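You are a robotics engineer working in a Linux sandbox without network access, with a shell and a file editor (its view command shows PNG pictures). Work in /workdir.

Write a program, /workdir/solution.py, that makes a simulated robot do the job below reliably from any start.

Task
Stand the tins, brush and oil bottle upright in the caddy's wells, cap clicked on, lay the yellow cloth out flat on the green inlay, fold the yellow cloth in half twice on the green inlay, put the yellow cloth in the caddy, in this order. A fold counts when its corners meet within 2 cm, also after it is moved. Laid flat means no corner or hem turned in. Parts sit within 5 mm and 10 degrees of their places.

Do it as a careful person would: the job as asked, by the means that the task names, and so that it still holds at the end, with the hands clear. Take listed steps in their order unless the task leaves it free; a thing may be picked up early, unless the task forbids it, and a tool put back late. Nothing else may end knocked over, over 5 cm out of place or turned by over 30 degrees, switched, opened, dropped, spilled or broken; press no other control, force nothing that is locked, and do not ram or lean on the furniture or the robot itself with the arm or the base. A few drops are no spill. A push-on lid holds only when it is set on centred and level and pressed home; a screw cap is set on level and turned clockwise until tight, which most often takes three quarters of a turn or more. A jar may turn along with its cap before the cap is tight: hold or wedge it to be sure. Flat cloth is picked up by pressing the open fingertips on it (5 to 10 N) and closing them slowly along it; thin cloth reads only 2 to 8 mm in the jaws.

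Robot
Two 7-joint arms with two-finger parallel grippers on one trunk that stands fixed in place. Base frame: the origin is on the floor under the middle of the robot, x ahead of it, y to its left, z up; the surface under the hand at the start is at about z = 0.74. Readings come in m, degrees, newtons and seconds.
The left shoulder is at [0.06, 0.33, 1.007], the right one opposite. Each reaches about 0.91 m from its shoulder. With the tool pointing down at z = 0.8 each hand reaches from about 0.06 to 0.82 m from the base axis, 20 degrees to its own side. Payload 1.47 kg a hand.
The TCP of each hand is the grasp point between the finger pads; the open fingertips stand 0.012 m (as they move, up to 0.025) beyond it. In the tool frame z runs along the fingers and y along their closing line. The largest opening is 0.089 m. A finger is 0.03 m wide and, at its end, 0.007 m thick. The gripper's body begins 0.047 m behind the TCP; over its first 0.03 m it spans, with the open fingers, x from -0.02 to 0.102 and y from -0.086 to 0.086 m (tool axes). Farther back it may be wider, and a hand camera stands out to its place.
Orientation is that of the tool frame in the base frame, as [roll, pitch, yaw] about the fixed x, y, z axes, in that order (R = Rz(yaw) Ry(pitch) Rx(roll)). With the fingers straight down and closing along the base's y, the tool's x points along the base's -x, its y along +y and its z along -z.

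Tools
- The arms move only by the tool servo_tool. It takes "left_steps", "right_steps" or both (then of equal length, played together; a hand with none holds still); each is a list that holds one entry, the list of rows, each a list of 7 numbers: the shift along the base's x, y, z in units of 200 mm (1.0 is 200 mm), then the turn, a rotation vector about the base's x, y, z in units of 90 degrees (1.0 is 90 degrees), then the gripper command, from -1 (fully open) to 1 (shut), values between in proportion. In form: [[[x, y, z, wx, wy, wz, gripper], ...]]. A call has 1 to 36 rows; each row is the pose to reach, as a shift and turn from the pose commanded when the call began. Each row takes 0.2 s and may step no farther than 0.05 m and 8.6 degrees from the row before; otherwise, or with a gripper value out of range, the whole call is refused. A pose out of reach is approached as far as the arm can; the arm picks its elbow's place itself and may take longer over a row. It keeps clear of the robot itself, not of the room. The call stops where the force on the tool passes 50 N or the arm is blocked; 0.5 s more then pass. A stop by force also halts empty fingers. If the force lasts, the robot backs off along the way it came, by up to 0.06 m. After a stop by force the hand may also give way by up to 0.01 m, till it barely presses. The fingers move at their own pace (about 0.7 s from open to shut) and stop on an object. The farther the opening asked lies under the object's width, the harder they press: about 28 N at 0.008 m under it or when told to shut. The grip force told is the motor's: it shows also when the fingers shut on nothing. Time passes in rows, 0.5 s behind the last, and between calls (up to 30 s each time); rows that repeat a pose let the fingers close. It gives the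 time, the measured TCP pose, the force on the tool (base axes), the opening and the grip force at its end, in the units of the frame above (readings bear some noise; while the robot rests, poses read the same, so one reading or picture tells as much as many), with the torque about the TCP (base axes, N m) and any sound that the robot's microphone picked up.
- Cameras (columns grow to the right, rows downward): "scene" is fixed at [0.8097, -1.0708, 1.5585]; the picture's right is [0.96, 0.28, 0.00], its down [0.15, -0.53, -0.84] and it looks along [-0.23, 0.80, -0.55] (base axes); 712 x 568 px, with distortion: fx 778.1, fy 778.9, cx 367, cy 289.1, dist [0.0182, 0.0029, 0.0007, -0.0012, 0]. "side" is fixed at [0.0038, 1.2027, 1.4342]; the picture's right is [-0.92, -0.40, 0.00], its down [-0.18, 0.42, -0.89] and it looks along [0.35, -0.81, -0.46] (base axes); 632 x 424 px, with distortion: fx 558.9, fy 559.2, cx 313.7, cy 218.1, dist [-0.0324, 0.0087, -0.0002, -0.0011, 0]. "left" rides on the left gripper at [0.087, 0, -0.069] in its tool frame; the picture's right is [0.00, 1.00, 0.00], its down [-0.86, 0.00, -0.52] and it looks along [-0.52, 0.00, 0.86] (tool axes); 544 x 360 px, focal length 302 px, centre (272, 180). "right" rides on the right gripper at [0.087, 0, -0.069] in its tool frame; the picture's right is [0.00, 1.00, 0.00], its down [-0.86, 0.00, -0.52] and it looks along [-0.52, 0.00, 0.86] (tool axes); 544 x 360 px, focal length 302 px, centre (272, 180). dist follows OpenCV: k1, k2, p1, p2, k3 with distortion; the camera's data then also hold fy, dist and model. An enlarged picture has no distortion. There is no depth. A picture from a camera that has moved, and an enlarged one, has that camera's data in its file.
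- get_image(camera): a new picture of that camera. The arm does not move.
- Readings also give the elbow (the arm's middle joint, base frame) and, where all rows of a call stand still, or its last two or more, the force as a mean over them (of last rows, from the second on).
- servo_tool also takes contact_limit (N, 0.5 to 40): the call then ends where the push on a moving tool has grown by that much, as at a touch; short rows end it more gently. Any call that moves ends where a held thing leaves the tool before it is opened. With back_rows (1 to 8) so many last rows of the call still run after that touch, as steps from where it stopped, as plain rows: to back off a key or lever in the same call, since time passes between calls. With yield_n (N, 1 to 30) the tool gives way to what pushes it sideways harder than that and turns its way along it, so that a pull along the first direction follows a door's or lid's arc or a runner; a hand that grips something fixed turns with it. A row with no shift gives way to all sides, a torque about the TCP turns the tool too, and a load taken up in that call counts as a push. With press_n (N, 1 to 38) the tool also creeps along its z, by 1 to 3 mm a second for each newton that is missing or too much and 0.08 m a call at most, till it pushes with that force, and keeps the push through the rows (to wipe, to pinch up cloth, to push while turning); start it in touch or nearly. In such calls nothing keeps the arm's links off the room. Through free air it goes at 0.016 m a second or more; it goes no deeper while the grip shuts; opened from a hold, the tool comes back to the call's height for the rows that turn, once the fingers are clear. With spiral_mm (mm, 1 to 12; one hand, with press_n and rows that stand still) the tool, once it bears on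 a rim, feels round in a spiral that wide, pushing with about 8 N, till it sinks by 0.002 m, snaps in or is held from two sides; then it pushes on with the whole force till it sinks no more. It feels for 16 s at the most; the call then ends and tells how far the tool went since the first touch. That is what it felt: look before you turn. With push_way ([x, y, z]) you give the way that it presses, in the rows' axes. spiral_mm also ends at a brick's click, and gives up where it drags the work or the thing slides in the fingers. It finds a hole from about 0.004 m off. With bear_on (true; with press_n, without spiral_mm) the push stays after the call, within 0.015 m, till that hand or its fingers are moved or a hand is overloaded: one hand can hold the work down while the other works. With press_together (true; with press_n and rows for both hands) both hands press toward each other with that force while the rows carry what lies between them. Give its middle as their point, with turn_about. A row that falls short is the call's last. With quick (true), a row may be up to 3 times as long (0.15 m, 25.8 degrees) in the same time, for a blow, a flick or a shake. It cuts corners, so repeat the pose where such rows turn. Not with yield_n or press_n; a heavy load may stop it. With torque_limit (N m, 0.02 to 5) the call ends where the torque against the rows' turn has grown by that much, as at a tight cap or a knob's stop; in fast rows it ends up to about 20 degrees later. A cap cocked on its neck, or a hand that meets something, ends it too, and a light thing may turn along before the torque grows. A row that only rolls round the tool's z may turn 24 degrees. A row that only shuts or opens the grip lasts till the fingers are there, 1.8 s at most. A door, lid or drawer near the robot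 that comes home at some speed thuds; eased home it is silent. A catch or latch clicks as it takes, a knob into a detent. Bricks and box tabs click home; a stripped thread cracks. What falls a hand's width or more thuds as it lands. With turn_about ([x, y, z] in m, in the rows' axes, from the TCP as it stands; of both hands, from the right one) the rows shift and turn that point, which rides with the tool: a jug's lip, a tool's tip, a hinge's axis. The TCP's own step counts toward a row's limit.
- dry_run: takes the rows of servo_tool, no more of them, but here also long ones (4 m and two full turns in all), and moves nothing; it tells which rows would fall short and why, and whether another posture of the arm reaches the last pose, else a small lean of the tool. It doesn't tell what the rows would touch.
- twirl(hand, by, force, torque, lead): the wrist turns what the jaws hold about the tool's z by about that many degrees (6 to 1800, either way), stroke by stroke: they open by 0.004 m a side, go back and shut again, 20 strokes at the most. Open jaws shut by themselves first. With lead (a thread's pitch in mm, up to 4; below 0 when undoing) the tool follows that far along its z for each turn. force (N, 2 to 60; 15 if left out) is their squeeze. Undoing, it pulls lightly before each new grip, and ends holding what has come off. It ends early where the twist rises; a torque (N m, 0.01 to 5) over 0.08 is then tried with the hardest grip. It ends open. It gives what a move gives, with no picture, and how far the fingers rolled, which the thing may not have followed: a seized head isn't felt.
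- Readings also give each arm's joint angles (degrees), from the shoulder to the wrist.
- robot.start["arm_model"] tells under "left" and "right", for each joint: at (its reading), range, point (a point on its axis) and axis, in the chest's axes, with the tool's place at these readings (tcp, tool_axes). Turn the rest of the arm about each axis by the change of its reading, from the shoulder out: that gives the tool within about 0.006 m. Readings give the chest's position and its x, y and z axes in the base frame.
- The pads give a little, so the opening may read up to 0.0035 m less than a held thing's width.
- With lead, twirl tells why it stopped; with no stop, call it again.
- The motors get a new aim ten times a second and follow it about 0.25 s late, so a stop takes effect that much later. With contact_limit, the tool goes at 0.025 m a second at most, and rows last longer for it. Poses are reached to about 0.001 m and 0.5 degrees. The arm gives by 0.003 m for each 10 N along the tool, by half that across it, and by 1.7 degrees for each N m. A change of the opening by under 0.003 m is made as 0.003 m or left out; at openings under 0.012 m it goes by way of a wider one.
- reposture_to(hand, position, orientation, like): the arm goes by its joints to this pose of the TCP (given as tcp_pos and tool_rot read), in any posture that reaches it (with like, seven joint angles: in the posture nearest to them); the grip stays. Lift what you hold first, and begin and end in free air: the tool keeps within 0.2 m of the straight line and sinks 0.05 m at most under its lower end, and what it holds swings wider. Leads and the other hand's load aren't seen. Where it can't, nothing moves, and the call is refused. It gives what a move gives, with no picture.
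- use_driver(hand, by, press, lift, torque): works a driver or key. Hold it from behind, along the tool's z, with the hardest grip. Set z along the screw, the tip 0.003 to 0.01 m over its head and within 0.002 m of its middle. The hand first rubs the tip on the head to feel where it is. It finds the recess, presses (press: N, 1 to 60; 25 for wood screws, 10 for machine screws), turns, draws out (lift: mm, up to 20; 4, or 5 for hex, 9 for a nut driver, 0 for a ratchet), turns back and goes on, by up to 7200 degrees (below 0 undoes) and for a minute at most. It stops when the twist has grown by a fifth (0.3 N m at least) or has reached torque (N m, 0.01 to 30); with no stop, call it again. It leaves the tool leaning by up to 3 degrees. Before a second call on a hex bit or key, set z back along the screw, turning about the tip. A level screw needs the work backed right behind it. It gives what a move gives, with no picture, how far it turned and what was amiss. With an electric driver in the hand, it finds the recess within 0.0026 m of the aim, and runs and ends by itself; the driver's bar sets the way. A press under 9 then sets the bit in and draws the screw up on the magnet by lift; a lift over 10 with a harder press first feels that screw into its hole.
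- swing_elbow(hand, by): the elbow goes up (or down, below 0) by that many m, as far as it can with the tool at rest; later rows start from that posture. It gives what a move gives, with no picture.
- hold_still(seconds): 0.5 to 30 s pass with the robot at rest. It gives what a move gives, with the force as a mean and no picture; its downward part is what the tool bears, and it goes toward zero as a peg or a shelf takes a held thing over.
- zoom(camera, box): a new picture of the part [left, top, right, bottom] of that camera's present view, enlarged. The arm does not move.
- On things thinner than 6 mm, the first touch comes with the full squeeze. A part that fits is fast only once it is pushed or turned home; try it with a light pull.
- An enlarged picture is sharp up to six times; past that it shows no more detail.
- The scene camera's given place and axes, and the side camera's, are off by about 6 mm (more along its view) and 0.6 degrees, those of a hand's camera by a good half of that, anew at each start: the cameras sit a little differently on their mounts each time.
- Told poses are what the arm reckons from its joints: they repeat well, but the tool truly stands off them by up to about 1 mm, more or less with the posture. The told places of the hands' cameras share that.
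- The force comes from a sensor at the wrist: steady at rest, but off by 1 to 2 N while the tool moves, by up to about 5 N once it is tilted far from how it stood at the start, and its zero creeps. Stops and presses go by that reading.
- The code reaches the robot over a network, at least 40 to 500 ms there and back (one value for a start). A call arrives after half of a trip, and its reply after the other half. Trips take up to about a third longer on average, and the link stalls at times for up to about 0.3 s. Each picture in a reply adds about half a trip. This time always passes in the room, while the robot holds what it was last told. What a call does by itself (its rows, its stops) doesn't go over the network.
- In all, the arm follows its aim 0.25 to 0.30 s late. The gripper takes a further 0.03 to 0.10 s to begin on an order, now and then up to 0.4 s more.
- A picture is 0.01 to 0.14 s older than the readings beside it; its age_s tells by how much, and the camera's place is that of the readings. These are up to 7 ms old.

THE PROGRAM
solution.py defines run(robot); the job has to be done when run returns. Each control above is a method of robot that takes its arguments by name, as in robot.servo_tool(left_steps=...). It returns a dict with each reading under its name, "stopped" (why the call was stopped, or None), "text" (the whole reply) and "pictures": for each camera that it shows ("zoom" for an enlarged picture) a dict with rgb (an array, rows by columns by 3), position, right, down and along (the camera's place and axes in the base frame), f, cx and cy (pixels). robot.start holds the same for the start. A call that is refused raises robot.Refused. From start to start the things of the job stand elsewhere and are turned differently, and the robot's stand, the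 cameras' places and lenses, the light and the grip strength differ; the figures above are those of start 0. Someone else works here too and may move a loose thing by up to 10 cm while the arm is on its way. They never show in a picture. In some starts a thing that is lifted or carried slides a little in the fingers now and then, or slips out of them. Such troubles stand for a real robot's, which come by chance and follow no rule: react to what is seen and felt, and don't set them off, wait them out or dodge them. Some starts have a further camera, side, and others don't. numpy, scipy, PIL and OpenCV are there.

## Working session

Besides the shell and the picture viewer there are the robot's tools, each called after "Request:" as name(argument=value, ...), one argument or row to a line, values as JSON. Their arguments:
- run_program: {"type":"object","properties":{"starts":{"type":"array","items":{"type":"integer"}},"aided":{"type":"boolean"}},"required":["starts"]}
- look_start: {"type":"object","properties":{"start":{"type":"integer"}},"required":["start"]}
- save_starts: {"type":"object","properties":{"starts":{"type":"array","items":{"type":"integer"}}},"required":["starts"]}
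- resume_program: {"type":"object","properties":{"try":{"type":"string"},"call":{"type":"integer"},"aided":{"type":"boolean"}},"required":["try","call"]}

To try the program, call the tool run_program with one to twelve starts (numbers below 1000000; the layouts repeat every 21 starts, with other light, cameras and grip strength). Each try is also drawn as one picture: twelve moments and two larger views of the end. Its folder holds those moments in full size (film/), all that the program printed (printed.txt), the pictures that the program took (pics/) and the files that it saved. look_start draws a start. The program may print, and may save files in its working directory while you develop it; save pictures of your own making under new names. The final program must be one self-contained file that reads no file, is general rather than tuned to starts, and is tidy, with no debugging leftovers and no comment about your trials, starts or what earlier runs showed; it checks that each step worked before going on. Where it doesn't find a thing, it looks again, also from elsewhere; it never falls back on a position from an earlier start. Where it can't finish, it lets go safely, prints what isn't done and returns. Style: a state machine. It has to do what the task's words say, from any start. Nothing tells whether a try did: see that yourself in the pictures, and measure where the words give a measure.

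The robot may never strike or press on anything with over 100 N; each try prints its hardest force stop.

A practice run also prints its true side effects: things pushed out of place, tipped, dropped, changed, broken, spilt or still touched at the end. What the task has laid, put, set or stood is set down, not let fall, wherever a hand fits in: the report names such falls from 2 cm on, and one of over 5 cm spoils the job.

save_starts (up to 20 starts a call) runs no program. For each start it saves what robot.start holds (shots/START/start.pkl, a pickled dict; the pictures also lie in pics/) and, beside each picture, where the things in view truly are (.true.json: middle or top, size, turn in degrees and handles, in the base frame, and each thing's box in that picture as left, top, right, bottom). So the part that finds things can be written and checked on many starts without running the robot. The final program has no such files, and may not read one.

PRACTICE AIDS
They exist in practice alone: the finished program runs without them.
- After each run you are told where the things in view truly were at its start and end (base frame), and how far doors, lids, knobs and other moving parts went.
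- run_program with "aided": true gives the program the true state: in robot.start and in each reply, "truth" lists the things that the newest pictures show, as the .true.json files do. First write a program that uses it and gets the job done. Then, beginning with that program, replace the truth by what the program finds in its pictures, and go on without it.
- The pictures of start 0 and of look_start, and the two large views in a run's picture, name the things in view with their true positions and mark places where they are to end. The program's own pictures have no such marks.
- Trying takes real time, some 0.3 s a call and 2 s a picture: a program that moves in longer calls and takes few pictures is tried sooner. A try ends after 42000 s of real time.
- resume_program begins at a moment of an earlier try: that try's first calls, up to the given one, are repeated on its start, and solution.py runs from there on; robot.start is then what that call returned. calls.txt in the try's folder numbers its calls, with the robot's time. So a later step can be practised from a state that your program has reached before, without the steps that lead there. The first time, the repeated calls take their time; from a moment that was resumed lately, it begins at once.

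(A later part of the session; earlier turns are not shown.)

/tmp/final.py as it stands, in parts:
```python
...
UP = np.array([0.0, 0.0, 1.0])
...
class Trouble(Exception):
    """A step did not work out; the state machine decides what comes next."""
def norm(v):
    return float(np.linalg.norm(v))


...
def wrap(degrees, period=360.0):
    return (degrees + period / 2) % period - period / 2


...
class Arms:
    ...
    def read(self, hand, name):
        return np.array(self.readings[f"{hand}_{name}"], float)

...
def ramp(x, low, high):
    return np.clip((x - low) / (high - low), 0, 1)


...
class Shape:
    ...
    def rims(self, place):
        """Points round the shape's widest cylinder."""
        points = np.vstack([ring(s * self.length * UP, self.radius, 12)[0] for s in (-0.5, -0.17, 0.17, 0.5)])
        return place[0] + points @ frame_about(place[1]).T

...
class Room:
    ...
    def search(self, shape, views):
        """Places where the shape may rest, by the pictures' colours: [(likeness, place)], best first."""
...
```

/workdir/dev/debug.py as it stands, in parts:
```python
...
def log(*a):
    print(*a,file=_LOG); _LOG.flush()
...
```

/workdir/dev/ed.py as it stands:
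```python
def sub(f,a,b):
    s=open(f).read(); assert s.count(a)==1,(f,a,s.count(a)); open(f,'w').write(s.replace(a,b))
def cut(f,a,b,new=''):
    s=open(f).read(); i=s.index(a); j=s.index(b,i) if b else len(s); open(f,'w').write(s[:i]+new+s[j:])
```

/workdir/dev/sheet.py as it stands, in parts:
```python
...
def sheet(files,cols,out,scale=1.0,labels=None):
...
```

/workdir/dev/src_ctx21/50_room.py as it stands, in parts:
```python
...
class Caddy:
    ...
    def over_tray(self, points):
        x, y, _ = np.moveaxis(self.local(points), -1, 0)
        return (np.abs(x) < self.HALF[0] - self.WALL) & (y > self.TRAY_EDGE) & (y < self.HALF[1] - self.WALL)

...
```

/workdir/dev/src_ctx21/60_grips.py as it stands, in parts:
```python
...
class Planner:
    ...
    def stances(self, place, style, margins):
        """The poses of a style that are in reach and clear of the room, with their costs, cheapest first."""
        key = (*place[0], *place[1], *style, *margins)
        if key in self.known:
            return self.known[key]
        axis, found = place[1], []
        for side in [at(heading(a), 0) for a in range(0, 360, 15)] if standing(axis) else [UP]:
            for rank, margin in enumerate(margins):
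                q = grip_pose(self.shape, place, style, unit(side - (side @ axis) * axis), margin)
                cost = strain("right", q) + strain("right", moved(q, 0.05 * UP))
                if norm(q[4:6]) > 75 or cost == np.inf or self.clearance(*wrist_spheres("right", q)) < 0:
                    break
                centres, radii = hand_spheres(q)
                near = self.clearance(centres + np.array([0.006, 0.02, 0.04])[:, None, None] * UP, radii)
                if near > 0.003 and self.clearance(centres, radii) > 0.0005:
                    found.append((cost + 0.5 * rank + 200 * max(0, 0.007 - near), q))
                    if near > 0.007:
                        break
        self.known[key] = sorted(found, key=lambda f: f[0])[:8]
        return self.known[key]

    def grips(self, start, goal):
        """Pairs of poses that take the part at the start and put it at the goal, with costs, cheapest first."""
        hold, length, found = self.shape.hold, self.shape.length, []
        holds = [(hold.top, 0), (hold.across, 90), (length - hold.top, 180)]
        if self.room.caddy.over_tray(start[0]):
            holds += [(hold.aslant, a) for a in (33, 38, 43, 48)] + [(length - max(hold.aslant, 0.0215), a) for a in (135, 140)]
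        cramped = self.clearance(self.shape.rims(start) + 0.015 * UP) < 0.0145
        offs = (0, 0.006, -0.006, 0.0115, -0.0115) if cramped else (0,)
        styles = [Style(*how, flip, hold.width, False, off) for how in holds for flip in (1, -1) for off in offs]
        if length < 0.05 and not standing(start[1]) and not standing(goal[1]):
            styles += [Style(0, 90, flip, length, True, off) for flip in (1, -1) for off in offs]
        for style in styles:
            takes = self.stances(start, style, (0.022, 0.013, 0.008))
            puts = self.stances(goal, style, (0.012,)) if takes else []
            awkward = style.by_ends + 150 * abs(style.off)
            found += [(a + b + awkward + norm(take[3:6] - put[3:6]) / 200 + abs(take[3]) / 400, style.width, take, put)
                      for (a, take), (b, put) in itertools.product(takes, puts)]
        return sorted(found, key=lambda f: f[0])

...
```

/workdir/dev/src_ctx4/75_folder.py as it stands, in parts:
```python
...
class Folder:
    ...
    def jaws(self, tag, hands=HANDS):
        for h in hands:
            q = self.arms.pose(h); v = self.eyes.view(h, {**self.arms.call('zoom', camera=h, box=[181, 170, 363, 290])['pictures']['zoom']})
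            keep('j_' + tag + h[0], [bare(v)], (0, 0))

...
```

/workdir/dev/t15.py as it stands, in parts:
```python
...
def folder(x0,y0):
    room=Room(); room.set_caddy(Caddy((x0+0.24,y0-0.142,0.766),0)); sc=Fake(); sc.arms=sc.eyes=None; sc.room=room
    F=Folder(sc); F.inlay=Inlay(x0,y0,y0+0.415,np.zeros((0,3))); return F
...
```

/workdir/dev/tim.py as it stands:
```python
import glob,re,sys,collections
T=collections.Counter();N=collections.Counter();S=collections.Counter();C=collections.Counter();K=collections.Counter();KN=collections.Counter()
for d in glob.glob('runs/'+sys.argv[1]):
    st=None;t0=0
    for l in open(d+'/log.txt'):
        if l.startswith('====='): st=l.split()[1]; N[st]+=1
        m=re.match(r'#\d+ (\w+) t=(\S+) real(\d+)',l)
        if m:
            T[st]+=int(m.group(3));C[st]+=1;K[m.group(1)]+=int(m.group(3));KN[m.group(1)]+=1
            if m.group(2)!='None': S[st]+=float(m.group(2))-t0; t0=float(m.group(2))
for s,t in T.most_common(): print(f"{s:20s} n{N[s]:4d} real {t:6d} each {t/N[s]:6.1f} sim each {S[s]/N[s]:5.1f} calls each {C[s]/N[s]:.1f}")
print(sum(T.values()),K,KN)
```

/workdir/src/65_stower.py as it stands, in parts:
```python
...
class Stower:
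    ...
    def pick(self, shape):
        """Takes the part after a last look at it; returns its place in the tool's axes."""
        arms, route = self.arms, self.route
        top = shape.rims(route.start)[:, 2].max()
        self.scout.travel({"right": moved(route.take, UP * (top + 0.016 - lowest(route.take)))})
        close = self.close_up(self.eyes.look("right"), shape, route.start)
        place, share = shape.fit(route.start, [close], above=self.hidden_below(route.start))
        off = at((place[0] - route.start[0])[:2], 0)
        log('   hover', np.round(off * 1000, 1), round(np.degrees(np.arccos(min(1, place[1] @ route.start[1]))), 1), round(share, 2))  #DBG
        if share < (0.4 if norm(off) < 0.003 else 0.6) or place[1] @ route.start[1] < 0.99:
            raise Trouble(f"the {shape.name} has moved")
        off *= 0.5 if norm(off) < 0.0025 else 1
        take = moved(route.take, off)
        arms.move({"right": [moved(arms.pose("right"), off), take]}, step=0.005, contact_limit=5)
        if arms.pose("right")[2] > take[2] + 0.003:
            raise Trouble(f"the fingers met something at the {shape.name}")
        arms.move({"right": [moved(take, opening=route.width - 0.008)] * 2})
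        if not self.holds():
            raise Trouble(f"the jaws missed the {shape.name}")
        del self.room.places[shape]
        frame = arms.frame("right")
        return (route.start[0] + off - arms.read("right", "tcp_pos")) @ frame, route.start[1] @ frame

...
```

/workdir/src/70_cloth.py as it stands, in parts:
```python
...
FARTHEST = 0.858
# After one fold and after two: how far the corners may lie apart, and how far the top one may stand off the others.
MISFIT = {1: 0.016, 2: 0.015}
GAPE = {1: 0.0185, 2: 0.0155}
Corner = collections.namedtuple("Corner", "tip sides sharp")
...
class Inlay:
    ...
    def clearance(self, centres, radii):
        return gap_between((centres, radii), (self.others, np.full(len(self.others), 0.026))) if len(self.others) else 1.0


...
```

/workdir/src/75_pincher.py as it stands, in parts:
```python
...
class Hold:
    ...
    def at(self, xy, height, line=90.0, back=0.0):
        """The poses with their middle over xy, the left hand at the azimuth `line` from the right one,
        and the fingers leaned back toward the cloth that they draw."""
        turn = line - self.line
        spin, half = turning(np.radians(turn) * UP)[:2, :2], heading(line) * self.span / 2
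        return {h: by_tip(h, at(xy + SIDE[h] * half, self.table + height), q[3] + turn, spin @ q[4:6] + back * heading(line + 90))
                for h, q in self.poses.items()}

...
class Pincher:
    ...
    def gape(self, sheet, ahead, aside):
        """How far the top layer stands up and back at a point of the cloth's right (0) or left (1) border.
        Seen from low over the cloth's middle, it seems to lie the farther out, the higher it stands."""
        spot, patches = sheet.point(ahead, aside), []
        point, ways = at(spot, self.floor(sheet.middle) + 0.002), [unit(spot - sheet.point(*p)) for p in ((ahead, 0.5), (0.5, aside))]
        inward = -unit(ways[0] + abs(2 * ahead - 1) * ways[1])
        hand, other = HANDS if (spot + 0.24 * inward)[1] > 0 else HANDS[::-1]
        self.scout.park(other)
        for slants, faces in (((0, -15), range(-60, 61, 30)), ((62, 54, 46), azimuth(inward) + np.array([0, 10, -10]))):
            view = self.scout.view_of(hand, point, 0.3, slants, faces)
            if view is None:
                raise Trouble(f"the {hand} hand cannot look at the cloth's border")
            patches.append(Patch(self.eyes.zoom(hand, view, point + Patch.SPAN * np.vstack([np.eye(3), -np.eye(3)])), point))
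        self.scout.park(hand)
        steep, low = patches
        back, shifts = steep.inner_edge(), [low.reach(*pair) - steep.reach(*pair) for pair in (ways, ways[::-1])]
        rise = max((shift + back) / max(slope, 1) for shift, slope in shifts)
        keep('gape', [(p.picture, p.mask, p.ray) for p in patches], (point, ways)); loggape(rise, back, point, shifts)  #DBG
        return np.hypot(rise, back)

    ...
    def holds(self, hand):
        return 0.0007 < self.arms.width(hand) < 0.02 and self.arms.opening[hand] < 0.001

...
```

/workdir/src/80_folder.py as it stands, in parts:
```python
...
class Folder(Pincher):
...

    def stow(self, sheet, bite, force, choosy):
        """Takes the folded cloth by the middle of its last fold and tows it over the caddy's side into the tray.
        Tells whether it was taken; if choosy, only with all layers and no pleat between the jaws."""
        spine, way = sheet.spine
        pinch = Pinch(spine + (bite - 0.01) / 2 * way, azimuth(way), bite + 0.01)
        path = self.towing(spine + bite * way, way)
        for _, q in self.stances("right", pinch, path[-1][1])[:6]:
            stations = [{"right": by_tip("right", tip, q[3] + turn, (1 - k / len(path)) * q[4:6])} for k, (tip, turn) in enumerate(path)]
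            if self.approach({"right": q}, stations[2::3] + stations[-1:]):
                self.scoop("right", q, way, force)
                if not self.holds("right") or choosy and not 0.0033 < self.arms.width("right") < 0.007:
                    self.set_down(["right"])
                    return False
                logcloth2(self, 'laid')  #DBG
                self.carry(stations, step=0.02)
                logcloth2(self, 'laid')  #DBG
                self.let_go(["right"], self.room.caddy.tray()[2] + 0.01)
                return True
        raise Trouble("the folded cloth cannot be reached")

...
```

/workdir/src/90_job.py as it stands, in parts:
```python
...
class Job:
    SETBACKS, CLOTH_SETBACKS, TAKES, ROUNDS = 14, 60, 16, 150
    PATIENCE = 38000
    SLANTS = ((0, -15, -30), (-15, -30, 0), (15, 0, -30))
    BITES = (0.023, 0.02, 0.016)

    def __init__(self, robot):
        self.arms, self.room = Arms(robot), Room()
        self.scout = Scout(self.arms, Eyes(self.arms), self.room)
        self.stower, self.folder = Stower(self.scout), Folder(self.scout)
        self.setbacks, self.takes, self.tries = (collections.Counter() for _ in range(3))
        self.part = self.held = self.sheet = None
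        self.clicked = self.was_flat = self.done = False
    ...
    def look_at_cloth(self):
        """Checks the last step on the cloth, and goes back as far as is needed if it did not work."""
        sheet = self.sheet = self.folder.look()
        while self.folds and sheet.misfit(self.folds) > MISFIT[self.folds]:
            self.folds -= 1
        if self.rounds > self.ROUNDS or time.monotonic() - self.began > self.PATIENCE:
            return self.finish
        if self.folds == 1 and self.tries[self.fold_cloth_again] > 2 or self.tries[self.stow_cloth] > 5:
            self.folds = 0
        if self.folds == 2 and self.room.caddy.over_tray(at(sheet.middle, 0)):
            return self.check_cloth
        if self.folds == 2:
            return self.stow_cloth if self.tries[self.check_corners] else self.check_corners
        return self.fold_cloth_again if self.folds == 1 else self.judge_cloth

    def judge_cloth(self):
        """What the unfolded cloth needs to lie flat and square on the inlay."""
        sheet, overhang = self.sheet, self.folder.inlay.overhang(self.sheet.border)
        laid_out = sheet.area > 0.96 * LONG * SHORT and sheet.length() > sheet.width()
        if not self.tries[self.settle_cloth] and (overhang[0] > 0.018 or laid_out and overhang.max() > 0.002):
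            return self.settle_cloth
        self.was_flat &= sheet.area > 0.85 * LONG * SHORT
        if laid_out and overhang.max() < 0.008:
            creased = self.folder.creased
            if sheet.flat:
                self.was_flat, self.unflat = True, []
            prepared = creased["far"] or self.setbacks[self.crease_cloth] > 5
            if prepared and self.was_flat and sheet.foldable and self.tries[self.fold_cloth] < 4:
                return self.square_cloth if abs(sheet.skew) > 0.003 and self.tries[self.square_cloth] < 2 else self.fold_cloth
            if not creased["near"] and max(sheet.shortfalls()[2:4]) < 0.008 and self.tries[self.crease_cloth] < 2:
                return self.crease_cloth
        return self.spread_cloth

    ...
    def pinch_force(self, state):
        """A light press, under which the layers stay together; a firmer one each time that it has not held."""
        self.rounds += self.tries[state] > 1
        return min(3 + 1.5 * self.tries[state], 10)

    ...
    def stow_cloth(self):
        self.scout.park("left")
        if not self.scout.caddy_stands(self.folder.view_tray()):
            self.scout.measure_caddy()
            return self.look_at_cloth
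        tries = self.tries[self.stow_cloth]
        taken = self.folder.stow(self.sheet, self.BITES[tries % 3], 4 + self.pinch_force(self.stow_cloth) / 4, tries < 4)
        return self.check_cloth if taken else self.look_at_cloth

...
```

```bash
cd /workdir && cat src/50_room.py; cat dev/kv.py dev/gp.py; python3 dev/tim.py '124_*' | tail -30
```

```text
# ----------------------------------------------------------------------------
# The caddy, and where everything stands
# ----------------------------------------------------------------------------

class Caddy:
    """Its own axes start in the middle of its top: x runs along the wells, y from them across the tray."""

    HALF = np.array([0.125, 0.1325])
    HEIGHT, DEPTH, WALL = 0.026, 0.021, 0.005
    TRAY_EDGE, WELL_ROW = -0.0625, -0.0975
    WELLS = {POLISH: (-0.089, 0.0255), WAX: (-0.02, 0.021), BOTTLE: (0.042, 0.0169), BRUSH: (0.098, 0.0079)}

    def __init__(self, top, yaw):
        self.top, self.yaw = np.array(top, float), yaw
        self.frame = turning(np.radians(yaw) * UP)

    def point(self, x, y, z=0.0):
        return self.top + self.frame @ [x, y, z]

    def local(self, points):
        return (points - self.top) @ self.frame

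    def well(self, shape):
        """The middle of the floor of the shape's well."""
        return self.point(self.WELLS[shape][0], self.WELL_ROW, -self.DEPTH)

    def tray(self, x=0.0, y=0.0):
        return self.point(x, (self.TRAY_EDGE + self.HALF[1] - self.WALL) / 2 + y, -self.DEPTH)

    def over_tray(self, points):
        x, y, _ = np.moveaxis(self.local(points), -1, 0)
        return (np.abs(x) < self.HALF[0] - self.WALL) & (y > self.TRAY_EDGE) & (y < self.HALF[1] - self.WALL)

    def distance(self, points):
        (a, b), w, p = self.HALF, self.WALL, self.local(points)
        boxes = np.array([(-a, -b, 0, a, self.TRAY_EDGE), (-a, -b, 0, w - a, b), (a - w, -b, 0, a, b),
                          (-a, b - w, 0, a, b), (-a, -b, -self.DEPTH, a, b)])
        p = p[..., None, :]
        excess = np.concatenate([np.maximum(boxes[:, :2] - p[..., :2], p[..., :2] - boxes[:, 3:]),
                                 p[..., 2:] - boxes[:, 2:3]], -1)
        return beyond(excess).min(-1)

    def edges(self, filled=()):
        (a, b), w = self.HALF, self.WALL
        found = [ring((x, self.WELL_ROW, 0), r, 36) for shape, (x, r) in self.WELLS.items() if shape not in filled]
        found += [line((s * a, 0.006 - b, 0), (s * a, b - 0.006, 0), 30) for s in (-1, 1)]
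        found += [line((s * (a - w), self.TRAY_EDGE + 0.006, 0), (s * (a - w), b - w - 0.006, 0), 22) for s in (-1, 1)]
        found += [line((0.01 - a, y, 0), (a - 0.01, y, 0), 30) for y in (-b, self.TRAY_EDGE, b - w, b)]
        return np.vstack([f[0] for f in found]), np.vstack([f[1] for f in found])

    def fit(self, views, slide, filled=(), spread=None):
        """The caddy that suits the pictures' edges, and how well. A spread for the caddy's shift and turn
        that goes on with one for the camera's shift and turn also gives the camera's mounting error."""
        points, tangents = self.edges(filled)

        def carry(x, view, p):
            if len(x) > 4:
                view.correct(x[4:])
            return self.top + x[:3] + p @ (turning(x[3] * UP) @ self.frame).T

        x, share = fit_edges(views, lambda *_: (points, tangents @ self.frame.T), carry,
                             spread or (slide, slide, 0.0002, 4 * slide), slide)
        return Caddy(self.top + x[:3], self.yaw + np.degrees(x[3])), share, x[4:]

    @classmethod
    def find(cls, view, table, filled=()):
        """The caddy, if the picture shows most of it."""
        plan = Plan((0.15, -0.85), (1.15, 0.45), 0.003)
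        teal = view.sample(view.colours["teal"], plan.points(table + cls.HEIGHT)) > 0.5
        for piece in pieces(opened(closed(teal, 3), 2), 1000)[:2]:
            middle, size, angle = cv2.minAreaRect(outline(piece).astype(np.float32))
            if np.abs(np.sort(size) * plan.cell - 2 * cls.HALF).max() < 0.03:
                top = at(plan.place(middle), table + cls.HEIGHT)
                fits = [cls(top, wrap(angle + 90 * k)).fit([view], 0.012, filled) for k in range(4)]
                caddy, share, _ = max(fits, key=lambda fit: fit[1])
                if share > 0.45:
                    return caddy
        return None


class Room:
    """What is known of the table: its height, the caddy and the places of the parts."""

    def __init__(self):
        self.table = 0.74
        self.caddy = None
        self.places = {}
        self.stowed = []
        self.misses = collections.defaultdict(list)

    def goal(self, shape):
        if shape is CAP:
            return self.goal(BOTTLE)[0] + UP * (CAP_SEAT - BOTTLE.length / 2 + CAP.length / 2), UP
        return self.caddy.well(shape) + UP * shape.length / 2, UP

    def set_caddy(self, caddy):
        self.caddy = caddy
        self.places.update({shape: self.goal(shape) for shape in self.stowed})

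    def clearance(self, centres, radii=0.0, without=None):
        """From spheres to the nearest thing, leaving out the part named."""
        distances = [centres[..., 2] - self.table, self.caddy.distance(centres)]
        distances += [shape.distance(place, centres) for shape, place in self.places.items() if shape is not without]
        return float((np.min(distances, axis=0) - radii).min())

    def resting(self, shape, xy, axis):
        """The centres that the shape has when it rests over the points xy."""
        centres = np.concatenate([xy, np.full((len(xy), 1), self.table)], 1)
        caddy = self.caddy
        inside = (np.abs(caddy.local(centres)[:, :2]) < caddy.HALF).all(1)
        sunk = caddy.over_tray(centres)
        for owner, (_, radius) in caddy.WELLS.items():
            if standing(axis) and radius > shape.hold.width / 2:
                sunk |= np.linalg.norm(xy - caddy.well(owner)[:2], axis=1) < radius - shape.radius + 0.005
        centres[:, 2] += inside * caddy.HEIGHT - sunk * caddy.DEPTH + shape.half_height(axis)
        return centres

    def doubt(self, shape, points):
        """What speaks against the shape being at the points: close looks that have not found it there,
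        and a place so far before the caddy that it may be off the table."""
        missed = sum(np.linalg.norm((points - miss)[..., :2], axis=-1) < 0.035 for miss in self.misses[shape])
        return 0.15 * missed + 0.25 * ramp(self.caddy.top[0] - points[..., 0], 0.28, 0.32)

    def seeds(self, shape, views):
        """Patches of the shape's colours and of about its size: (view, pixel, height along the shape)."""
        points, _, areas, colours = shape.skin
        keys = sorted(set(colours) & {"red", "cream", "yellow", "blue", "black"})
        for view, colour, least in itertools.product(views, keys, (0.4, 0.9)):
            _, _, stats, middles = cv2.connectedComponentsWithStats((view.colours[colour] > least).astype(np.uint8))
            band = colours == colour
            spots = view.on_level(middles, self.table + 0.02)
            size = stats[:, cv2.CC_STAT_AREA] * (np.linalg.norm(spots - view.position, axis=1) / view.focal[0]) ** 2
            ratio = np.abs(np.log(size / (0.12 * areas[band].sum()) + 1e-9))
            near = (np.abs(spots[:, :2] - [0.62, -0.1]) < [0.42, 0.6]).all(1)
            for k in [k for k in np.argsort(ratio + 8 * self.doubt(shape, spots)) if ratio[k] < 1.7 and near[k]][:5]:
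                yield view, middles[k], np.average(points[band, 2], weights=areas[band])

    def search(self, shape, views):
        """Places where the shape may rest, by the pictures' colours: [(likeness, place)], best first."""
        grid = np.stack(np.meshgrid(*[np.linspace(-1, 1, 7)] * 2), -1).reshape(-1, 2)

        def best_near(xy, axis, span):
            centres = self.resting(shape, xy + span * grid, axis)
            seeing = [view for view in views if view.sees(centres).mean() > 0.7]
            scores = sum((shape.likeness(view, centres, axis) for view in seeing), np.zeros(len(grid)))
            return scores.max() / (len(seeing) + 0.3 * (len(views) > 1) + 1e-9), (centres[np.argmax(scores)], axis)

        found, tried = [], collections.defaultdict(list)
        for (view, pixel, height), axis in itertools.product(self.seeds(shape, views), shape.resting_axes()):
            spot = view.on_level(pixel, self.table + shape.half_height(axis) + height * axis[2]) - height * axis
            if all(norm(spot - other) > 0.005 for other in tried[tuple(axis)]):
                tried[tuple(axis)].append(spot)
                found.append(best_near(spot[:2], axis, 0.01))
        found = [max((best_near(centre[:2], turning(np.radians(turn) * UP) @ axis, 0.003) for turn in (0, -5, 5)), key=lambda f: f[0])
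                 for _, (centre, axis) in sorted(found, key=lambda f: -f[0])[:16]]
        return sorted(found, key=lambda f: -f[0])
"""kv.py RUNGLOB TAGREGEX cols cell : sheet of kept pictures"""
exec(open('/workdir/dev/env.py').read())
import re
def loadk(f):
    (vs,o),t=pickle.load(open(f,'rb')); return [mk(v) for v in vs],o,t
def render(f,cell=0.002,marks=True):
    vs,(x0,y0),t=loadk(f)
    if '_j_' in f:
        return cv2.resize(bgr(vs[0])[:,92:452],(int(0.5/cell),)*2,interpolation=cv2.INTER_AREA)
    if '_s_' in f:
        v=vs[0]; pts=np.array([[x0+x,y0+y,z] for x in (-0.1,0.45) for y in (-0.1,0.36) for z in (0.66,1.1)])
        u=v.project(pts); a=np.maximum(u.min(0).astype(int),0); b=u.max(0).astype(int)
        im=bgr(v)[a[1]:b[1],a[0]:b[0]]; s=0.5/cell/max(im.shape[:2])*1.0
        return cv2.resize(im,None,fx=s,fy=s,interpolation=cv2.INTER_AREA)
    plan=Plan((x0-0.02,y0-0.06),(x0+0.48,y0+0.44),cell)
    im=np.zeros((*plan.shape,3),np.uint8)
    for v in vs[::-1]:
        l,ok=plan.lay(v,0.742); im[ok]=l[ok][:,::-1]
    if t and marks:
        for k,c in enumerate(t['own_corners']):
            p=plan.index(vs[0].on_level(vs[0].project(c),0.742))
            cv2.circle(im,(int(p[1]),int(p[0])),3,(255,0,255) if k<2 else (255,255,0),1)
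    return np.ascontiguousarray(im[::-1,::-1])
if __name__=='__main__':
    F=[];L=[]
    for d in sorted(glob.glob(f'/workdir/runs/{sys.argv[1]}')):
        for f in sorted(glob.glob(d+'/k*.pkl')):
            if re.search(sys.argv[2],os.path.basename(f)):
                F.append(render(f,float(sys.argv[4]) if len(sys.argv)>4 else 0.002)); L.append(d.split('start')[-1]+':'+os.path.basename(f)[1:-4])
    sheet(F,int(sys.argv[3]) if len(sys.argv)>3 else 7,'/workdir/dev/a.png',1,L)
exec(open('/workdir/dev/lowv.py').read().split("if __name__")[0].replace('''.split("''','''.split("if __name__")[0])#''',1) if 0 else open('/workdir/dev/lowv.py').read().rsplit("if __name__",1)[0])
for f,vs,spot,way,c in lows():
    d=os.path.dirname(f);k=int(os.path.basename(f)[1:].split('_')[0])
    prev=glob.glob(f'{d}/k{k-1:02d}_*.pkl')[0]
    if 'low' in prev: continue
    tv=get(prev)[0]; top=tv[1] if 'corner' in prev else tv[0]
    point=at(spot,0.747 if len(c)==4 else 0.742)
    try: P=[Patch(top,point),Patch(vs[1],point)]
    except Trouble as e: print(f,e); continue
    back=P[0].inner_edge(); reach,slope=P[1].reach(way)-P[0].reach(way)
    print(f[14:],'zoom' if top.focal[0]>350 else 'wide','rise',round((reach+back)/slope*1000,1),'back',round(back*1000,1),'true z',round(1000*(c[:,2].max()-point[2])),'e',round(np.linalg.norm(c[:,None]-c[None],axis=2).max()*1000),round(slope,2))
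for f in items(120):
    vs,c,level=get(f)
    if vs[0].focal[0]<350 or c[:,1].max()<-0.09: continue
    print(f[14:],'back',round(Patch(vs[0],at(c[:,:2].mean(0),level)).inner_edge()*1000,1),'e',round(np.linalg.norm(c[:,None]-c[None],axis=2).max()*1000))
spread_cloth         n 100 real  33292 each  332.9 sim each  56.6 calls each 25.3
fold_cloth_again     n  12 real   7157 each  596.4 sim each  94.2 calls each 44.7
stow_cloth           n  13 real   3408 each  262.2 sim each  39.8 calls each 20.8
fold_cloth           n  12 real   2803 each  233.6 sim each  43.5 calls each 18.4
crease_cloth         n  14 real   2036 each  145.4 sim each  33.5 calls each 15.0
look_at_cloth        n 164 real   1689 each   10.3 sim each   8.8 calls each 5.5
take_part            n 101 real   1130 each   11.2 sim each  12.7 calls each 6.8
locate_part          n 103 real    726 each    7.0 sim each   6.7 calls each 4.2
carry_part           n  83 real    716 each    8.6 sim each   5.1 calls each 3.3
put_part             n  79 real    645 each    8.2 sim each   7.9 calls each 4.1
search_part          n  39 real    419 each   10.7 sim each  12.9 calls each 6.4
get_ready            n  12 real    290 each   24.2 sim each  28.2 calls each 12.3
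check_part           n  67 real    256 each    3.8 sim each   2.7 calls each 3.0
square_cloth         n   7 real    236 each   33.7 sim each  12.6 calls each 7.1
click_cap            n  11 real    174 each   15.8 sim each  13.8 calls each 5.5
find_inlay           n  11 real    170 each   15.5 sim each  17.6 calls each 7.7
check_corners        n   9 real    127 each   14.1 sim each  14.8 calls each 8.1
check_cloth          n   7 real    103 each   14.7 sim each  15.2 calls each 9.4
finish               n  12 real     27 each    2.2 sim each   3.3 calls each 1.0
55404 Counter({'servo_tool': 52833, 'get_image': 1479, 'zoom': 450, 'dry_run': 441, 'reposture_to': 201}) Counter({'servo_tool': 5218, 'get_image': 1185, 'zoom': 534, 'dry_run': 290, 'reposture_to': 93})
```

```bash
cd /workdir && cat > dev/sc.py <<'E'
import glob,re,numpy as np
for d in sorted(glob.glob('runs/*'),key=lambda d:int(d.split('/')[-1].split('_')[0])):
    if int(d.split('/')[-1].split('_')[0])<110: continue
    try: L=open(d+'/log.txt').read().split('\n')
    except: continue
    out=[];last=None;pend=False
    for l in L:
        m=re.search(r'SHEET k(\d+) area ([\d.]+) L (\[.*?\]) W (\[.*?\]).* pairs (\[.*\])',l)
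        if m:
            last=max(eval(m.group(5)))
            if pend: out.append(f'->{last}'); pend=False
        if 'TRAYFIT' in l: out.append('T'+l.split()[1])
        if 'SCOOP' in l: out.append(f' | {last} w{float(l.split()[1])*1000:.1f}'); pend=True
    if out: print(d[5:],''.join(out))
E
python3 dev/sc.py; nproc; uptime
```

```text
120_start84  | 27 w4.0->28T1.7
120_start92  | 13 w4.3->12T0.2
120_start83  | 28 w0.0->28
120_start90  | 12 w4.4->11T3.1
120_start91  | 10 w4.0->12T4.5
120_start85  | 29 w1.5->30 | 30 w1.9->30
120_start89  | 17 w3.2->17 | 17 w0.0->17 | 17 w3.5->22T12.7T12.8T1.0
120_start87  | 7 w4.4->8T4.7
122_start100  | 14 w2.0->13 | 13 w1.2->13 | 13 w2.9->13
122_start97  | 16 w4.0->13T5.2
122_start102  | 15 w3.5->16T13.2
122_start96  | 16 w4.5->15T2.4
122_start101  | 15 w4.4->12T3.3 | 10 w4.4->8T1.8
122_start93  | 12 w4.1->10T2.9
124_start113  | 21 w2.0->20 | 20 w2.0->20 | 20 w2.0->20 | 20 w2.0->22T30.0
124_start109  | 9 w3.6->9T0.0
124_start103  | 18 w2.0->22
124_start112  | 26 w2.0->25 | 25 w2.0->25
124_start107  | 11 w4.3->13T0.9
124_start104  | 10 w4.4->9T3.3
124_start111  | 18 w4.5->16T2.7
124_start106  | 17 w4.1->12T1.0
124_start110  | 13 w4.4->13T3.1
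2
 12:10:34 up  2:01,  0 users,  load average: 0.16, 0.09, 0.06
```

```bash
cd /workdir && grep -B3 "TROUBLE the fingers" runs/124_start114/log.txt | grep servo | cut -c1-330 | head -5; grep "survey . bottle cap" runs/124_start114/log.txt; sed -n 60,72p runs/124_start114/calls.txt | cut -c1-100; ls runs/124_start114/pics | sed -n 30,50p | tr '\n' ' '; cat src/10_motion.py | sed -n 1,140p
```

```text
#67 servo_tool t=117.4 real2 {'contact_limit': 5} n10 R[0.3462, -0.4073, 0.7759][-70, 0, -1] F[-0.8, 0.1, 2.0] w0.0604 g0.6 | stopped in row 10 (right hand): the force on the tool changed by as much as was asked; the commanded pose now lies on the row's line, as far along as the tool got
#84 servo_tool t=149.3 real2 {'contact_limit': 5} n10 R[0.3463, -0.4072, 0.7764][-70, 0, 0] F[-0.4, 0.3, 1.0] w0.0604 g0.8 | stopped in row 10 (right hand): the force on the tool changed by as much as was asked; the commanded pose now lies on the row's line, as far along as the tool got
#101 servo_tool t=180.3 real2 {'contact_limit': 5} n10 R[0.3471, -0.408, 0.7773][-69, 0, 0] F[-0.4, 0.2, 2.0] w0.0604 g0.9 | stopped in row 10 (right hand): the force on the tool changed by as much as was asked; the commanded pose now lies on the row's line, as far along as the tool got
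#117 servo_tool t=210.6 real3 {'contact_limit': 5} n10 R[0.347, -0.4076, 0.777][-69, 0, 0] F[-0.8, 0.4, 1.9] w0.062 g0.9 | stopped in row 10 (right hand): the force on the tool changed by as much as was asked; the commanded pose now lies on the row's line, as far along as the tool got
#133 servo_tool t=241.7 real3 {'contact_limit': 5} n10 R[0.3463, -0.4074, 0.777][-69, 0, -1] F[-0.1, 0.6, 1.2] w0.06 g0.7 | stopped in row 10 (right hand): the force on the tool changed by as much as was asked; the commanded pose now lies on the row's line, as far along as the tool got
   survey 1 bottle cap [(np.float64(0.69), [0.33, -0.437, 0.749])]
   survey 1 bottle cap [(np.float64(0.48), [0.34, -0.324, 0.749])]
   survey 1 bottle cap [(np.float64(0.54), [0.666, -0.526, 0.749])]
   survey 1 bottle cap [(np.float64(0.46), [0.668, -0.533, 0.749])]
   survey 1 bottle cap [(np.float64(0.46), [0.547, -0.418, 0.749])]
   survey 1 bottle cap [(np.float64(0.47), [0.666, -0.528, 0.749])]
   survey 1 bottle cap [(np.float64(0.43), [0.544, -0.418, 0.749])]
   survey 1 bottle cap [(np.float64(0.48), [0.667, -0.543, 0.749])]
   survey 1 bottle cap [(np.float64(0.52), [0.665, -0.543, 0.749])]
   survey 1 bottle cap [(np.float64(0.46), [0.667, -0.512, 0.749])]
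   survey 1 bottle cap [(np.float64(0.5), [0.667, -0.588, 0.749])]
   survey 1 bottle cap [(np.float64(0.45), [0.36, -0.438, 0.749])]
   survey 1 bottle cap [(np.float64(0.48), [0.667, -0.534, 0.749])]
   survey 1 bottle cap [(np.float64(0.47), [0.585, -0.417, 0.749])]
   survey 1 bottle cap [(np.float64(0.45), [0.563, -0.416, 0.749])]
60 103.4 s get_image
61 103.7 s zoom
62 106.4 s dry_run
63 111.2 s servo_tool
64 114.4 s servo_tool
65 114.5 s get_image
66 114.5 s zoom
67 117.4 s servo_tool
68 118.6 s servo_tool
69 120.4 s servo_tool
70 124.5 s servo_tool
71 125.9 s servo_tool
72 126.0 s get_image
040_right.png 041_zoom.json 041_zoom.png 048_right.json 048_right.png 049_zoom.json 049_zoom.png 053_right.json 053_right.png 054_zoom.json 054_zoom.png 059_right.json 059_right.png 060_zoom.json 060_zoom.png 069_right.json 069_right.png 073_right.json 073_right.png 076_right.json 076_right.png import collections
import contextlib
import functools
import itertools
import time

import cv2
import numpy as np
from scipy import ndimage
from scipy.spatial.transform import Rotation

# ----------------------------------------------------------------------------
# Geometry of the robot
#
# A hand pose is the vector [x, y, z, face, lean_x, lean_y, opening]: the TCP,
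# the azimuth of the camera's side of the hand, the lean of the fingers from
# straight down (degrees, toward where they point) and the jaws' opening.
# ----------------------------------------------------------------------------

HANDS = ("left", "right")
SIDE = {"left": 1, "right": -1}
SHOULDER = {h: np.array([0.06, 0.33 * SIDE[h], 1.007]) for h in HANDS}
WIDE = 0.089
PAD = 0.0147
REACH = 0.632
UP = np.array([0.0, 0.0, 1.0])
CAMERA_MOUNT = np.array([0.087, 0.0, -0.069])


class Trouble(Exception):
    """A step did not work out; the state machine decides what comes next."""


def norm(v):
    return float(np.linalg.norm(v))


def unit(v):
    v = np.asarray(v, float)
    return v / (np.linalg.norm(v) + 1e-12)


def heading(degrees):
    return np.array([np.cos(np.radians(degrees)), np.sin(np.radians(degrees))])


def azimuth(v):
    return float(np.degrees(np.arctan2(v[1], v[0])))


def wrap(degrees, period=360.0):
    return (degrees + period / 2) % period - period / 2


def across(v):
    return np.array([-v[1], v[0]])


def at(xy, z):
    return np.array([xy[0], xy[1], z], float)


def pose(p, face=0.0, lean=(0.0, 0.0), opening=WIDE):
    """A hand pose. A single number as lean tips the fingers toward the camera's side."""
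    if np.isscalar(lean):
        lean = lean * heading(face)
    return np.array([p[0], p[1], p[2], face, lean[0], lean[1], opening], float)


def moved(q, by=(0.0, 0.0, 0.0), z=None, opening=None):
    q = np.array(q, float)
    q[:3] += by
    if z is not None:
        q[2] = z
    if opening is not None:
        q[6] = opening
    return q


def lean_matrix(lean):
    return Rotation.from_rotvec([lean[1], -lean[0], 0.0], degrees=True).as_matrix()


def axes(q):
    """The tool's axes (columns) in the base frame."""
    c, s = heading(q[3])
    return lean_matrix(q[4:6]) @ np.array([[c, s, 0.0], [s, -c, 0.0], [0.0, 0.0, -1.0]])


def face_and_lean(frame, near):
    z = frame[:, 2]
    lean = unit(z[:2]) * np.degrees(np.arccos(np.clip(-z[2], -1, 1)))
    face = azimuth(lean_matrix(lean).T @ frame[:, 0])
    return near + wrap(face - near), lean


def outward(hand, p):
    return azimuth(np.asarray(p)[:2] - SHOULDER[hand][:2])


def wrist(hand, q):
    z = axes(q)[:, 2]
    flange = q[:3] - 0.247 * z
    d = at(heading(outward(hand, flange)), -0.15)
    return flange - 0.076 * unit(d - (d @ z) * z)


def in_reach(hand, q):
    return (norm(wrist(hand, q) - SHOULDER[hand]) < REACH
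            and abs(q[3] - outward(hand, q)) < 160)


def drawn_in(hand, q):
    """The pose, brought toward the shoulder as far as is needed to reach it."""
    excess = norm(wrist(hand, q) - SHOULDER[hand]) - REACH + 0.01
    return moved(q, at(-max(excess, 0) * heading(outward(hand, q)), 0))


def tip_length(opening):
    """How far the fingertips stand beyond the TCP."""
    return 0.025 - 0.0131 * ((opening - 0.017) / 0.072) ** 2


def tip_of(q):
    return q[:3] + tip_length(q[6]) * axes(q)[:, 2]


def by_tip(hand, tip, face, lean=(0.0, 0.0)):
    """The pose that has the shut fingertips at a point, leaned on away from the shoulder until it is in reach."""
    q = pose(tip, face, lean, 0.0)
    while True:
        q[:3] = tip - tip_length(0.0) * axes(q)[:, 2]
        if norm(wrist(hand, q) - SHOULDER[hand]) < REACH - 0.004 or norm(q[4:6]) > 80:
            return q
        q[4:6] += heading(outward(hand, tip))


@functools.lru_cache(maxsize=256)
def hand_model(opening):
    """Spheres (x, y, z, radius in the tool's axes) that trace the fingers and cover the rest of the hand."""
```

```bash
cd /workdir && cp -r src dev/src_ctx22 && cat dev/ed.py && python3 - <<'E'
exec(open('/workdir/dev/ed.py').read())
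sub('50_room.py','''        self.misses = collections.defaultdict(list)
''','''        self.misses = collections.defaultdict(list)
        self.bumps = []
''')
sub('50_room.py','''    def seeds(self, shape, views):''','''    def bumped(self, q):
        """How much a pose is like those in which the fingers have met something unseen."""
        return sum(ramp(norm((q - bump)[:3]), 0.014, 0.002) * ramp(abs(wrap(q[3] - bump[3], 180)), 60, 10) for bump in self.bumps)

    def seeds(self, shape, views):''')
sub('60_grips.py','found.append((cost + 0.5 * rank + 200 * max(0, 0.007 - near), q))','found.append((cost + 0.5 * rank + 200 * max(0, 0.007 - near) + 8 * self.room.bumped(q), q))')
sub('60_grips.py','cramped = self.clearance(self.shape.rims(start) + 0.015 * UP) < 0.0145','''cramped = (self.clearance(self.shape.rims(start) + 0.015 * UP) < 0.0145
                   or any(norm(bump[:2] - start[0][:2]) < 0.03 for bump in self.room.bumps))''')
sub('65_stower.py','''            raise Trouble(f"the fingers met something''','''            self.room.bumps.append(take)
            raise Trouble(f"the fingers met something''')
sub('75_pincher.py','rise = max((shift + back) / max(slope, 1) for shift, slope in shifts)','rise = max(0, np.mean([(shift + back) / max(slope, 1) for shift, slope in shifts]))')
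sub('70_cloth.py','''# After one fold and after two: how far the corners may lie apart, and how far the top one may stand off the others.
MISFIT = {1: 0.016, 2: 0.015}
GAPE = {1: 0.0185, 2: 0.0155}''','''# How far the corners may lie apart after one fold and after two, and how far the top one may seem to stand off.
MISFIT = {1: 0.016, 2: 0.015}
GAPE = 0.019''')
sub('90_job.py','GAPE[1]','GAPE'); sub('90_job.py','GAPE[2]','GAPE'); sub('80_folder.py','GAPE[2]','GAPE')
E
grep -n "def ramp" -A3 src/*.py; cat dev/res.sh; ls dev | tail -20
```

```text
def sub(f,a,b):
    s=open(f).read(); assert s.count(a)==1,(f,a,s.count(a)); open(f,'w').write(s.replace(a,b))
def cut(f,a,b,new=''):
    s=open(f).read(); i=s.index(a); j=s.index(b,i) if b else len(s); open(f,'w').write(s[:i]+new+s[j:])
src/20_camera.py:177:def ramp(x, low, high):
src/20_camera.py-178-    return np.clip((x - low) / (high - low), 0, 1)
src/20_camera.py-179-
src/20_camera.py-180-
#!/bin/bash
cd /workdir; date; for d in $(ls -d runs/* | tail -${1:-1}); do echo $d; grep -E "JOB|TRY|RES|SHOT|PINCH|SHEET|SLACK|REFUSED|TROUBLE" $d/log.txt | sed -e 's/ short .*| open/ open/' | cut -c1-220; done; python3 dev/shots.py 2>/dev/null
t1.py
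t10.py
t11.py
t12.py
t13.py
t14.py
t15.py
t2.py
t3.py
t4.py
t5.py
t6.py
t7.py
t8.out
t8.py
t9.py
tim.py
tops.py
truth.py
variant.txtTraceback (most recent call last):
  File "<stdin>", line 2, in <module>
  File "<string>", line 2, in sub
FileNotFoundError: [Errno 2] No such file or directory: '50_room.py'
```

```bash
cd /workdir/src && python3 - <<'E'
exec(open('/workdir/dev/ed.py').read())
sub('50_room.py','''        self.misses = collections.defaultdict(list)
''','''        self.misses = collections.defaultdict(list)
        self.bumps = []
''')
sub('50_room.py','''    def seeds(self, shape, views):''','''    def bumped(self, q):
        """How much a pose is like those in which the fingers have met something unseen."""
        return sum(ramp(norm((q - bump)[:3]), 0.014, 0.002) * ramp(abs(wrap(q[3] - bump[3], 180)), 60, 10) for bump in self.bumps)

    def seeds(self, shape, views):''')
sub('60_grips.py','found.append((cost + 0.5 * rank + 200 * max(0, 0.007 - near), q))','found.append((cost + 0.5 * rank + 200 * max(0, 0.007 - near) + 8 * self.room.bumped(q), q))')
sub('60_grips.py','cramped = self.clearance(self.shape.rims(start) + 0.015 * UP) < 0.0145','''cramped = (self.clearance(self.shape.rims(start) + 0.015 * UP) < 0.0145
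                   or any(norm(bump[:2] - start[0][:2]) < 0.03 for bump in self.room.bumps))''')
sub('65_stower.py','''            raise Trouble(f"the fingers met something''','''            self.room.bumps.append(take)
            raise Trouble(f"the fingers met something''')
sub('75_pincher.py','rise = max((shift + back) / max(slope, 1) for shift, slope in shifts)','rise = max(0, np.mean([(shift + back) / max(slope, 1) for shift, slope in shifts]))')
sub('70_cloth.py','''# After one fold and after two: how far the corners may lie apart, and how far the top one may stand off the others.
MISFIT = {1: 0.016, 2: 0.015}
GAPE = {1: 0.0185, 2: 0.0155}''','''# How far the corners may lie apart after one fold and after two, and how far the top one may seem to stand off.
MISFIT = {1: 0.016, 2: 0.015}
GAPE = 0.019''')
sub('90_job.py','GAPE[1]','GAPE'); sub('90_job.py','GAPE[2]','GAPE'); sub('80_folder.py','GAPE[2]','GAPE')
sub('80_folder.py','def stow(self, sheet, bite, force, choosy):','def stow(self, sheet, bite, force):')
sub('80_folder.py','Tells whether it was taken; if choosy, only with all layers and no pleat between the jaws.','Tells whether it was taken, with all layers and no pleat between the jaws.')
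sub('80_folder.py','''if not self.holds("right") or choosy and not 0.0033 <''','''if not 0.0033 <''')
sub('90_job.py','BITES = (0.023, 0.02, 0.016)','BITES = (0.026, 0.02)')
sub('90_job.py','''        tries = self.tries[self.stow_cloth]
        taken = self.folder.stow(self.sheet, self.BITES[tries % 3], 4 + self.pinch_force(self.stow_cloth) / 4, tries < 4)
''','''        taken = self.folder.stow(self.sheet, self.BITES[self.tries[self.stow_cloth] % 2], 4 + self.pinch_force(self.stow_cloth) / 4)
''')
cut('90_job.py','        if self.rounds > self.ROUNDS','    def judge_cloth','''        if self.folds == 2 and self.room.caddy.over_tray(at(sheet.middle, 0)):
            return self.check_cloth
        if self.rounds > self.ROUNDS or time.monotonic() - self.began > self.PATIENCE:
            return self.finish
        if self.folds == 2 and self.tries[self.stow_cloth] < 2:
            return self.stow_cloth if self.tries[self.check_corners] else self.check_corners
        if self.folds == 1 and self.tries[self.fold_cloth_again] < 3:
            return self.fold_cloth_again
        self.folds = 0
        return self.judge_cloth

''')
E
cd ..; cat > dev/lab22.py <<'E'
Job.find_inlay=lambda self: self.finish
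E
dev/mk.sh dev/lab22.py; grep -n "=====" runs/124_start114/log.txt | sed -n 12,18p; for s in 107 109 111 113; do echo $s; grep -vE "^#|posture|press|kept" runs/124_start$s/log.txt | awk '/check_cloth/{f=1} f' | cut -c1-250 | head -24; done
```

```text
93:===== carry_part wax tin 50
98:===== search_part wax tin 53
113:===== locate_part wax tin 58
119:===== take_part wax tin 61
131:===== search_part wax tin 69
144:===== locate_part wax tin 74
151:===== take_part wax tin 78
107
===== check_cloth None 554
   SHEET k14 area 0.259 L [207, 209] W [152, 149] short  over [-126, 191, -456] | open 0.26 c [[124, -47, 5], [129, -44, 11], [131, -39, 12], [129, -40, 5]] pairs [9, 5, 8, 7, 13, 7]
   TRAYFIT 0.9
   LEDGE 0.31 36.5
   GAPE 16.1 rise 15.2 back 5.5 [(17.2, 1.5), (9.0, 1.04)] truth [[-2, -9, -1], [3, -6, 5], [5, -1, 6], [3, -2, -1]]
===== look_at_cloth None 564
   SHEET k16 area 0.271 L [207, 212] W [160, 154] short  over [-126, 201, -461] | open 0.26 c [[124, -47, 5], [129, -44, 11], [131, -39, 12], [129, -40, 5]] pairs [9, 5, 8, 7, 13, 7]
===== judge_cloth None 568
===== spread_cloth None 568
   way gap 1.0 8
   SLACK [(0.0029, 6.4)]
   SLACK [(0.0024, 15.9)]
   NIP 4 [0.0024]
   PINCH 0.0 [0.0024] [[-87.911, -0.073, -23.82, 0.0]]
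===== look_at_cloth None 584
   SHEET k17 area 0.360 L [312, 305] W [194, 114] short  over [-35, -48, -92] | open 0.37 c [[110, 212, 27], [316, 330, 3], [67, 174, 0], [203, 71, 0]] pairs [171, 294, 239, 171, 63, 283]
===== judge_cloth None 588
===== spread_cloth None 588
   way gap 0.135 6
   choose 5.13 6.05 59 [([0.805, 0.201], 1.0), ([0.653, -0.081], 1.0)]
   SLACK [(0.004, 3.4), (0.0067, 12.0)]
   SLACK [(0.0065, 14.7)]
   SLACK [(0.0076, 4.5)]
   NIP 6 [0.0029, 0.0076]
109
===== check_cloth None 662
   SHEET k17 area 0.255 L [205, 206] W [149, 150] short  over [-140, 186, -455] | open 0.26 c [[143, -36, 12], [143, -38, 11], [142, -44, 9], [147, -40, 13]] pairs [6, 6, 2, 8, 9, 5]
   TRAYFIT 0.0
   LEDGE 0.39 30.5
   GAPE 18.6 rise 18.1 back 4.0 [(23.2, 1.5), (11.8, 1.06)] truth [[2, -2, 7], [2, -4, 6], [1, -10, 4], [6, -6, 8]]
===== look_at_cloth None 672
   SHEET k19 area 0.269 L [208, 208] W [157, 156] short  over [-142, 196, -459] | open 0.26 c [[143, -36, 12], [143, -38, 11], [142, -44, 9], [147, -40, 13]] pairs [6, 6, 2, 8, 9, 5]
===== judge_cloth None 676
===== spread_cloth None 676
   way gap 1.0 7
   NIP 4 [0.0024]
   PINCH 0.0 [0.0024] [[46.702, -1.314, 1.376, 0.0]]
===== look_at_cloth None 694
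   SHEET k20 area 0.372 L [297, 349] W [160, 185] short  over [-43, -96, -75] | open 0.38 c [[189, 115, 0], [126, 162, 7], [147, 213, 8], [323, 327, 5]] pairs [251, 55, 79, 210, 107, 257]
===== finish None 698
111
===== check_cloth None 471
   SHEET k12 area 0.261 L [207, 212] W [151, 151] short  over [-125, 194, -453] | open 0.26 c [[330, -31, 8], [326, -37, 16], [334, -31, 20], [335, -37, 5]] pairs [8, 11, 11, 16, 13, 14]
   TRAYFIT 2.7
   LEDGE 0.2 40.5
   GAPE 18.9 rise 18.7 back 3.0 [(24.8, 1.55), (17.4, 1.09)] truth [[-7, -2, 2], [-11, -8, 10], [-3, -2, 14], [-2, -8, -1]]
===== look_at_cloth None 483
   SHEET k14 area 0.275 L [208, 214] W [159, 157] short  over [-127, 206, -458] | open 0.26 c [[330, -31, 8], [326, -37, 16], [334, -31, 20], [335, -37, 5]] pairs [8, 11, 11, 16, 13, 14]
===== judge_cloth None 487
===== spread_cloth None 487
   way gap 1.0 8
   NIP 4 [0.0036]
   PINCH 0.0 [0.0036] [[-98.899, -8.318, -29.087, 0.0]]
   NIP 4 [0.0053]
   PINCH 0.0 [0.0048] [[-99.046, -4.554, -29.754, 0.0]]
   NIP 3 [0.0092]
   PINCH 0.0 [0.0087] [[-98.531, -7.232, -29.264, 0.0]]
   SLACK [(0.0064, 10.4)]
   NIP 7 [0.0053]
   PINCH 0.0 [0.0048] [[-99.115, -5.484, -29.606, 0.0]]
===== look_at_cloth None 535
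   SHEET k15 area 0.195 L [121, 162] W [172, 184] short  over [-183, -183, -55] | open 0.2 c [[202, 353, 0], [222, 349, 9], [250, 364, 0], [196, 241, 0]] pairs [112, 33, 22, 134, 49, 111]
===== judge_cloth None 540
===== spread_cloth None 540
   way gap 0.02 7
113
===== check_cloth None 609
   SHEET k18 area 0.268 L [205, 209] W [167, 150] short  over [-138, 187, -437] | open 0.27 c [[140, -37, 13], [139, -41, 10], [144, -21, 11], [147, -20, 11]] pairs [18, 21, 5, 3, 17, 22]
   TRAYFIT 30.0
===== look_at_cloth None 611
   SHEET k19 area 0.273 L [205, 209] W [170, 156] short  over [-141, 193, -439] | open 0.27 c [[140, -37, 13], [139, -41, 10], [144, -21, 11], [147, -20, 11]] pairs [18, 21, 5, 3, 17, 22]
===== judge_cloth None 615
===== spread_cloth None 615
   way gap 1.0 7
   SLACK [(0.0004, 0.7)]
   SLACK [(0.0, 14.6)]
   SLACK [(0.0, 7.4)]
   NIP 4 [0.0]
   PINCH 0.0 [0.0] [[36.4, 0.237, -0.322, 0.0]]
   SLACK [(0.002, 14.0)]
   NIP 4 [0.002]
   PINCH 0.0 [0.0016] [[36.4, -0.08, -0.059, 0.0]]
===== look_at_cloth None 640
   SHEET k20 area 0.341 L [358, 323] W [154, 111] short  over [-61, -76, -76] | open 0.35 c [[390, 300, 0], [161, 122, 24], [82, 137, 0], [85, 177, 4]] pairs [329, 84, 291, 40, 348, 96]
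===== finish None 644
```

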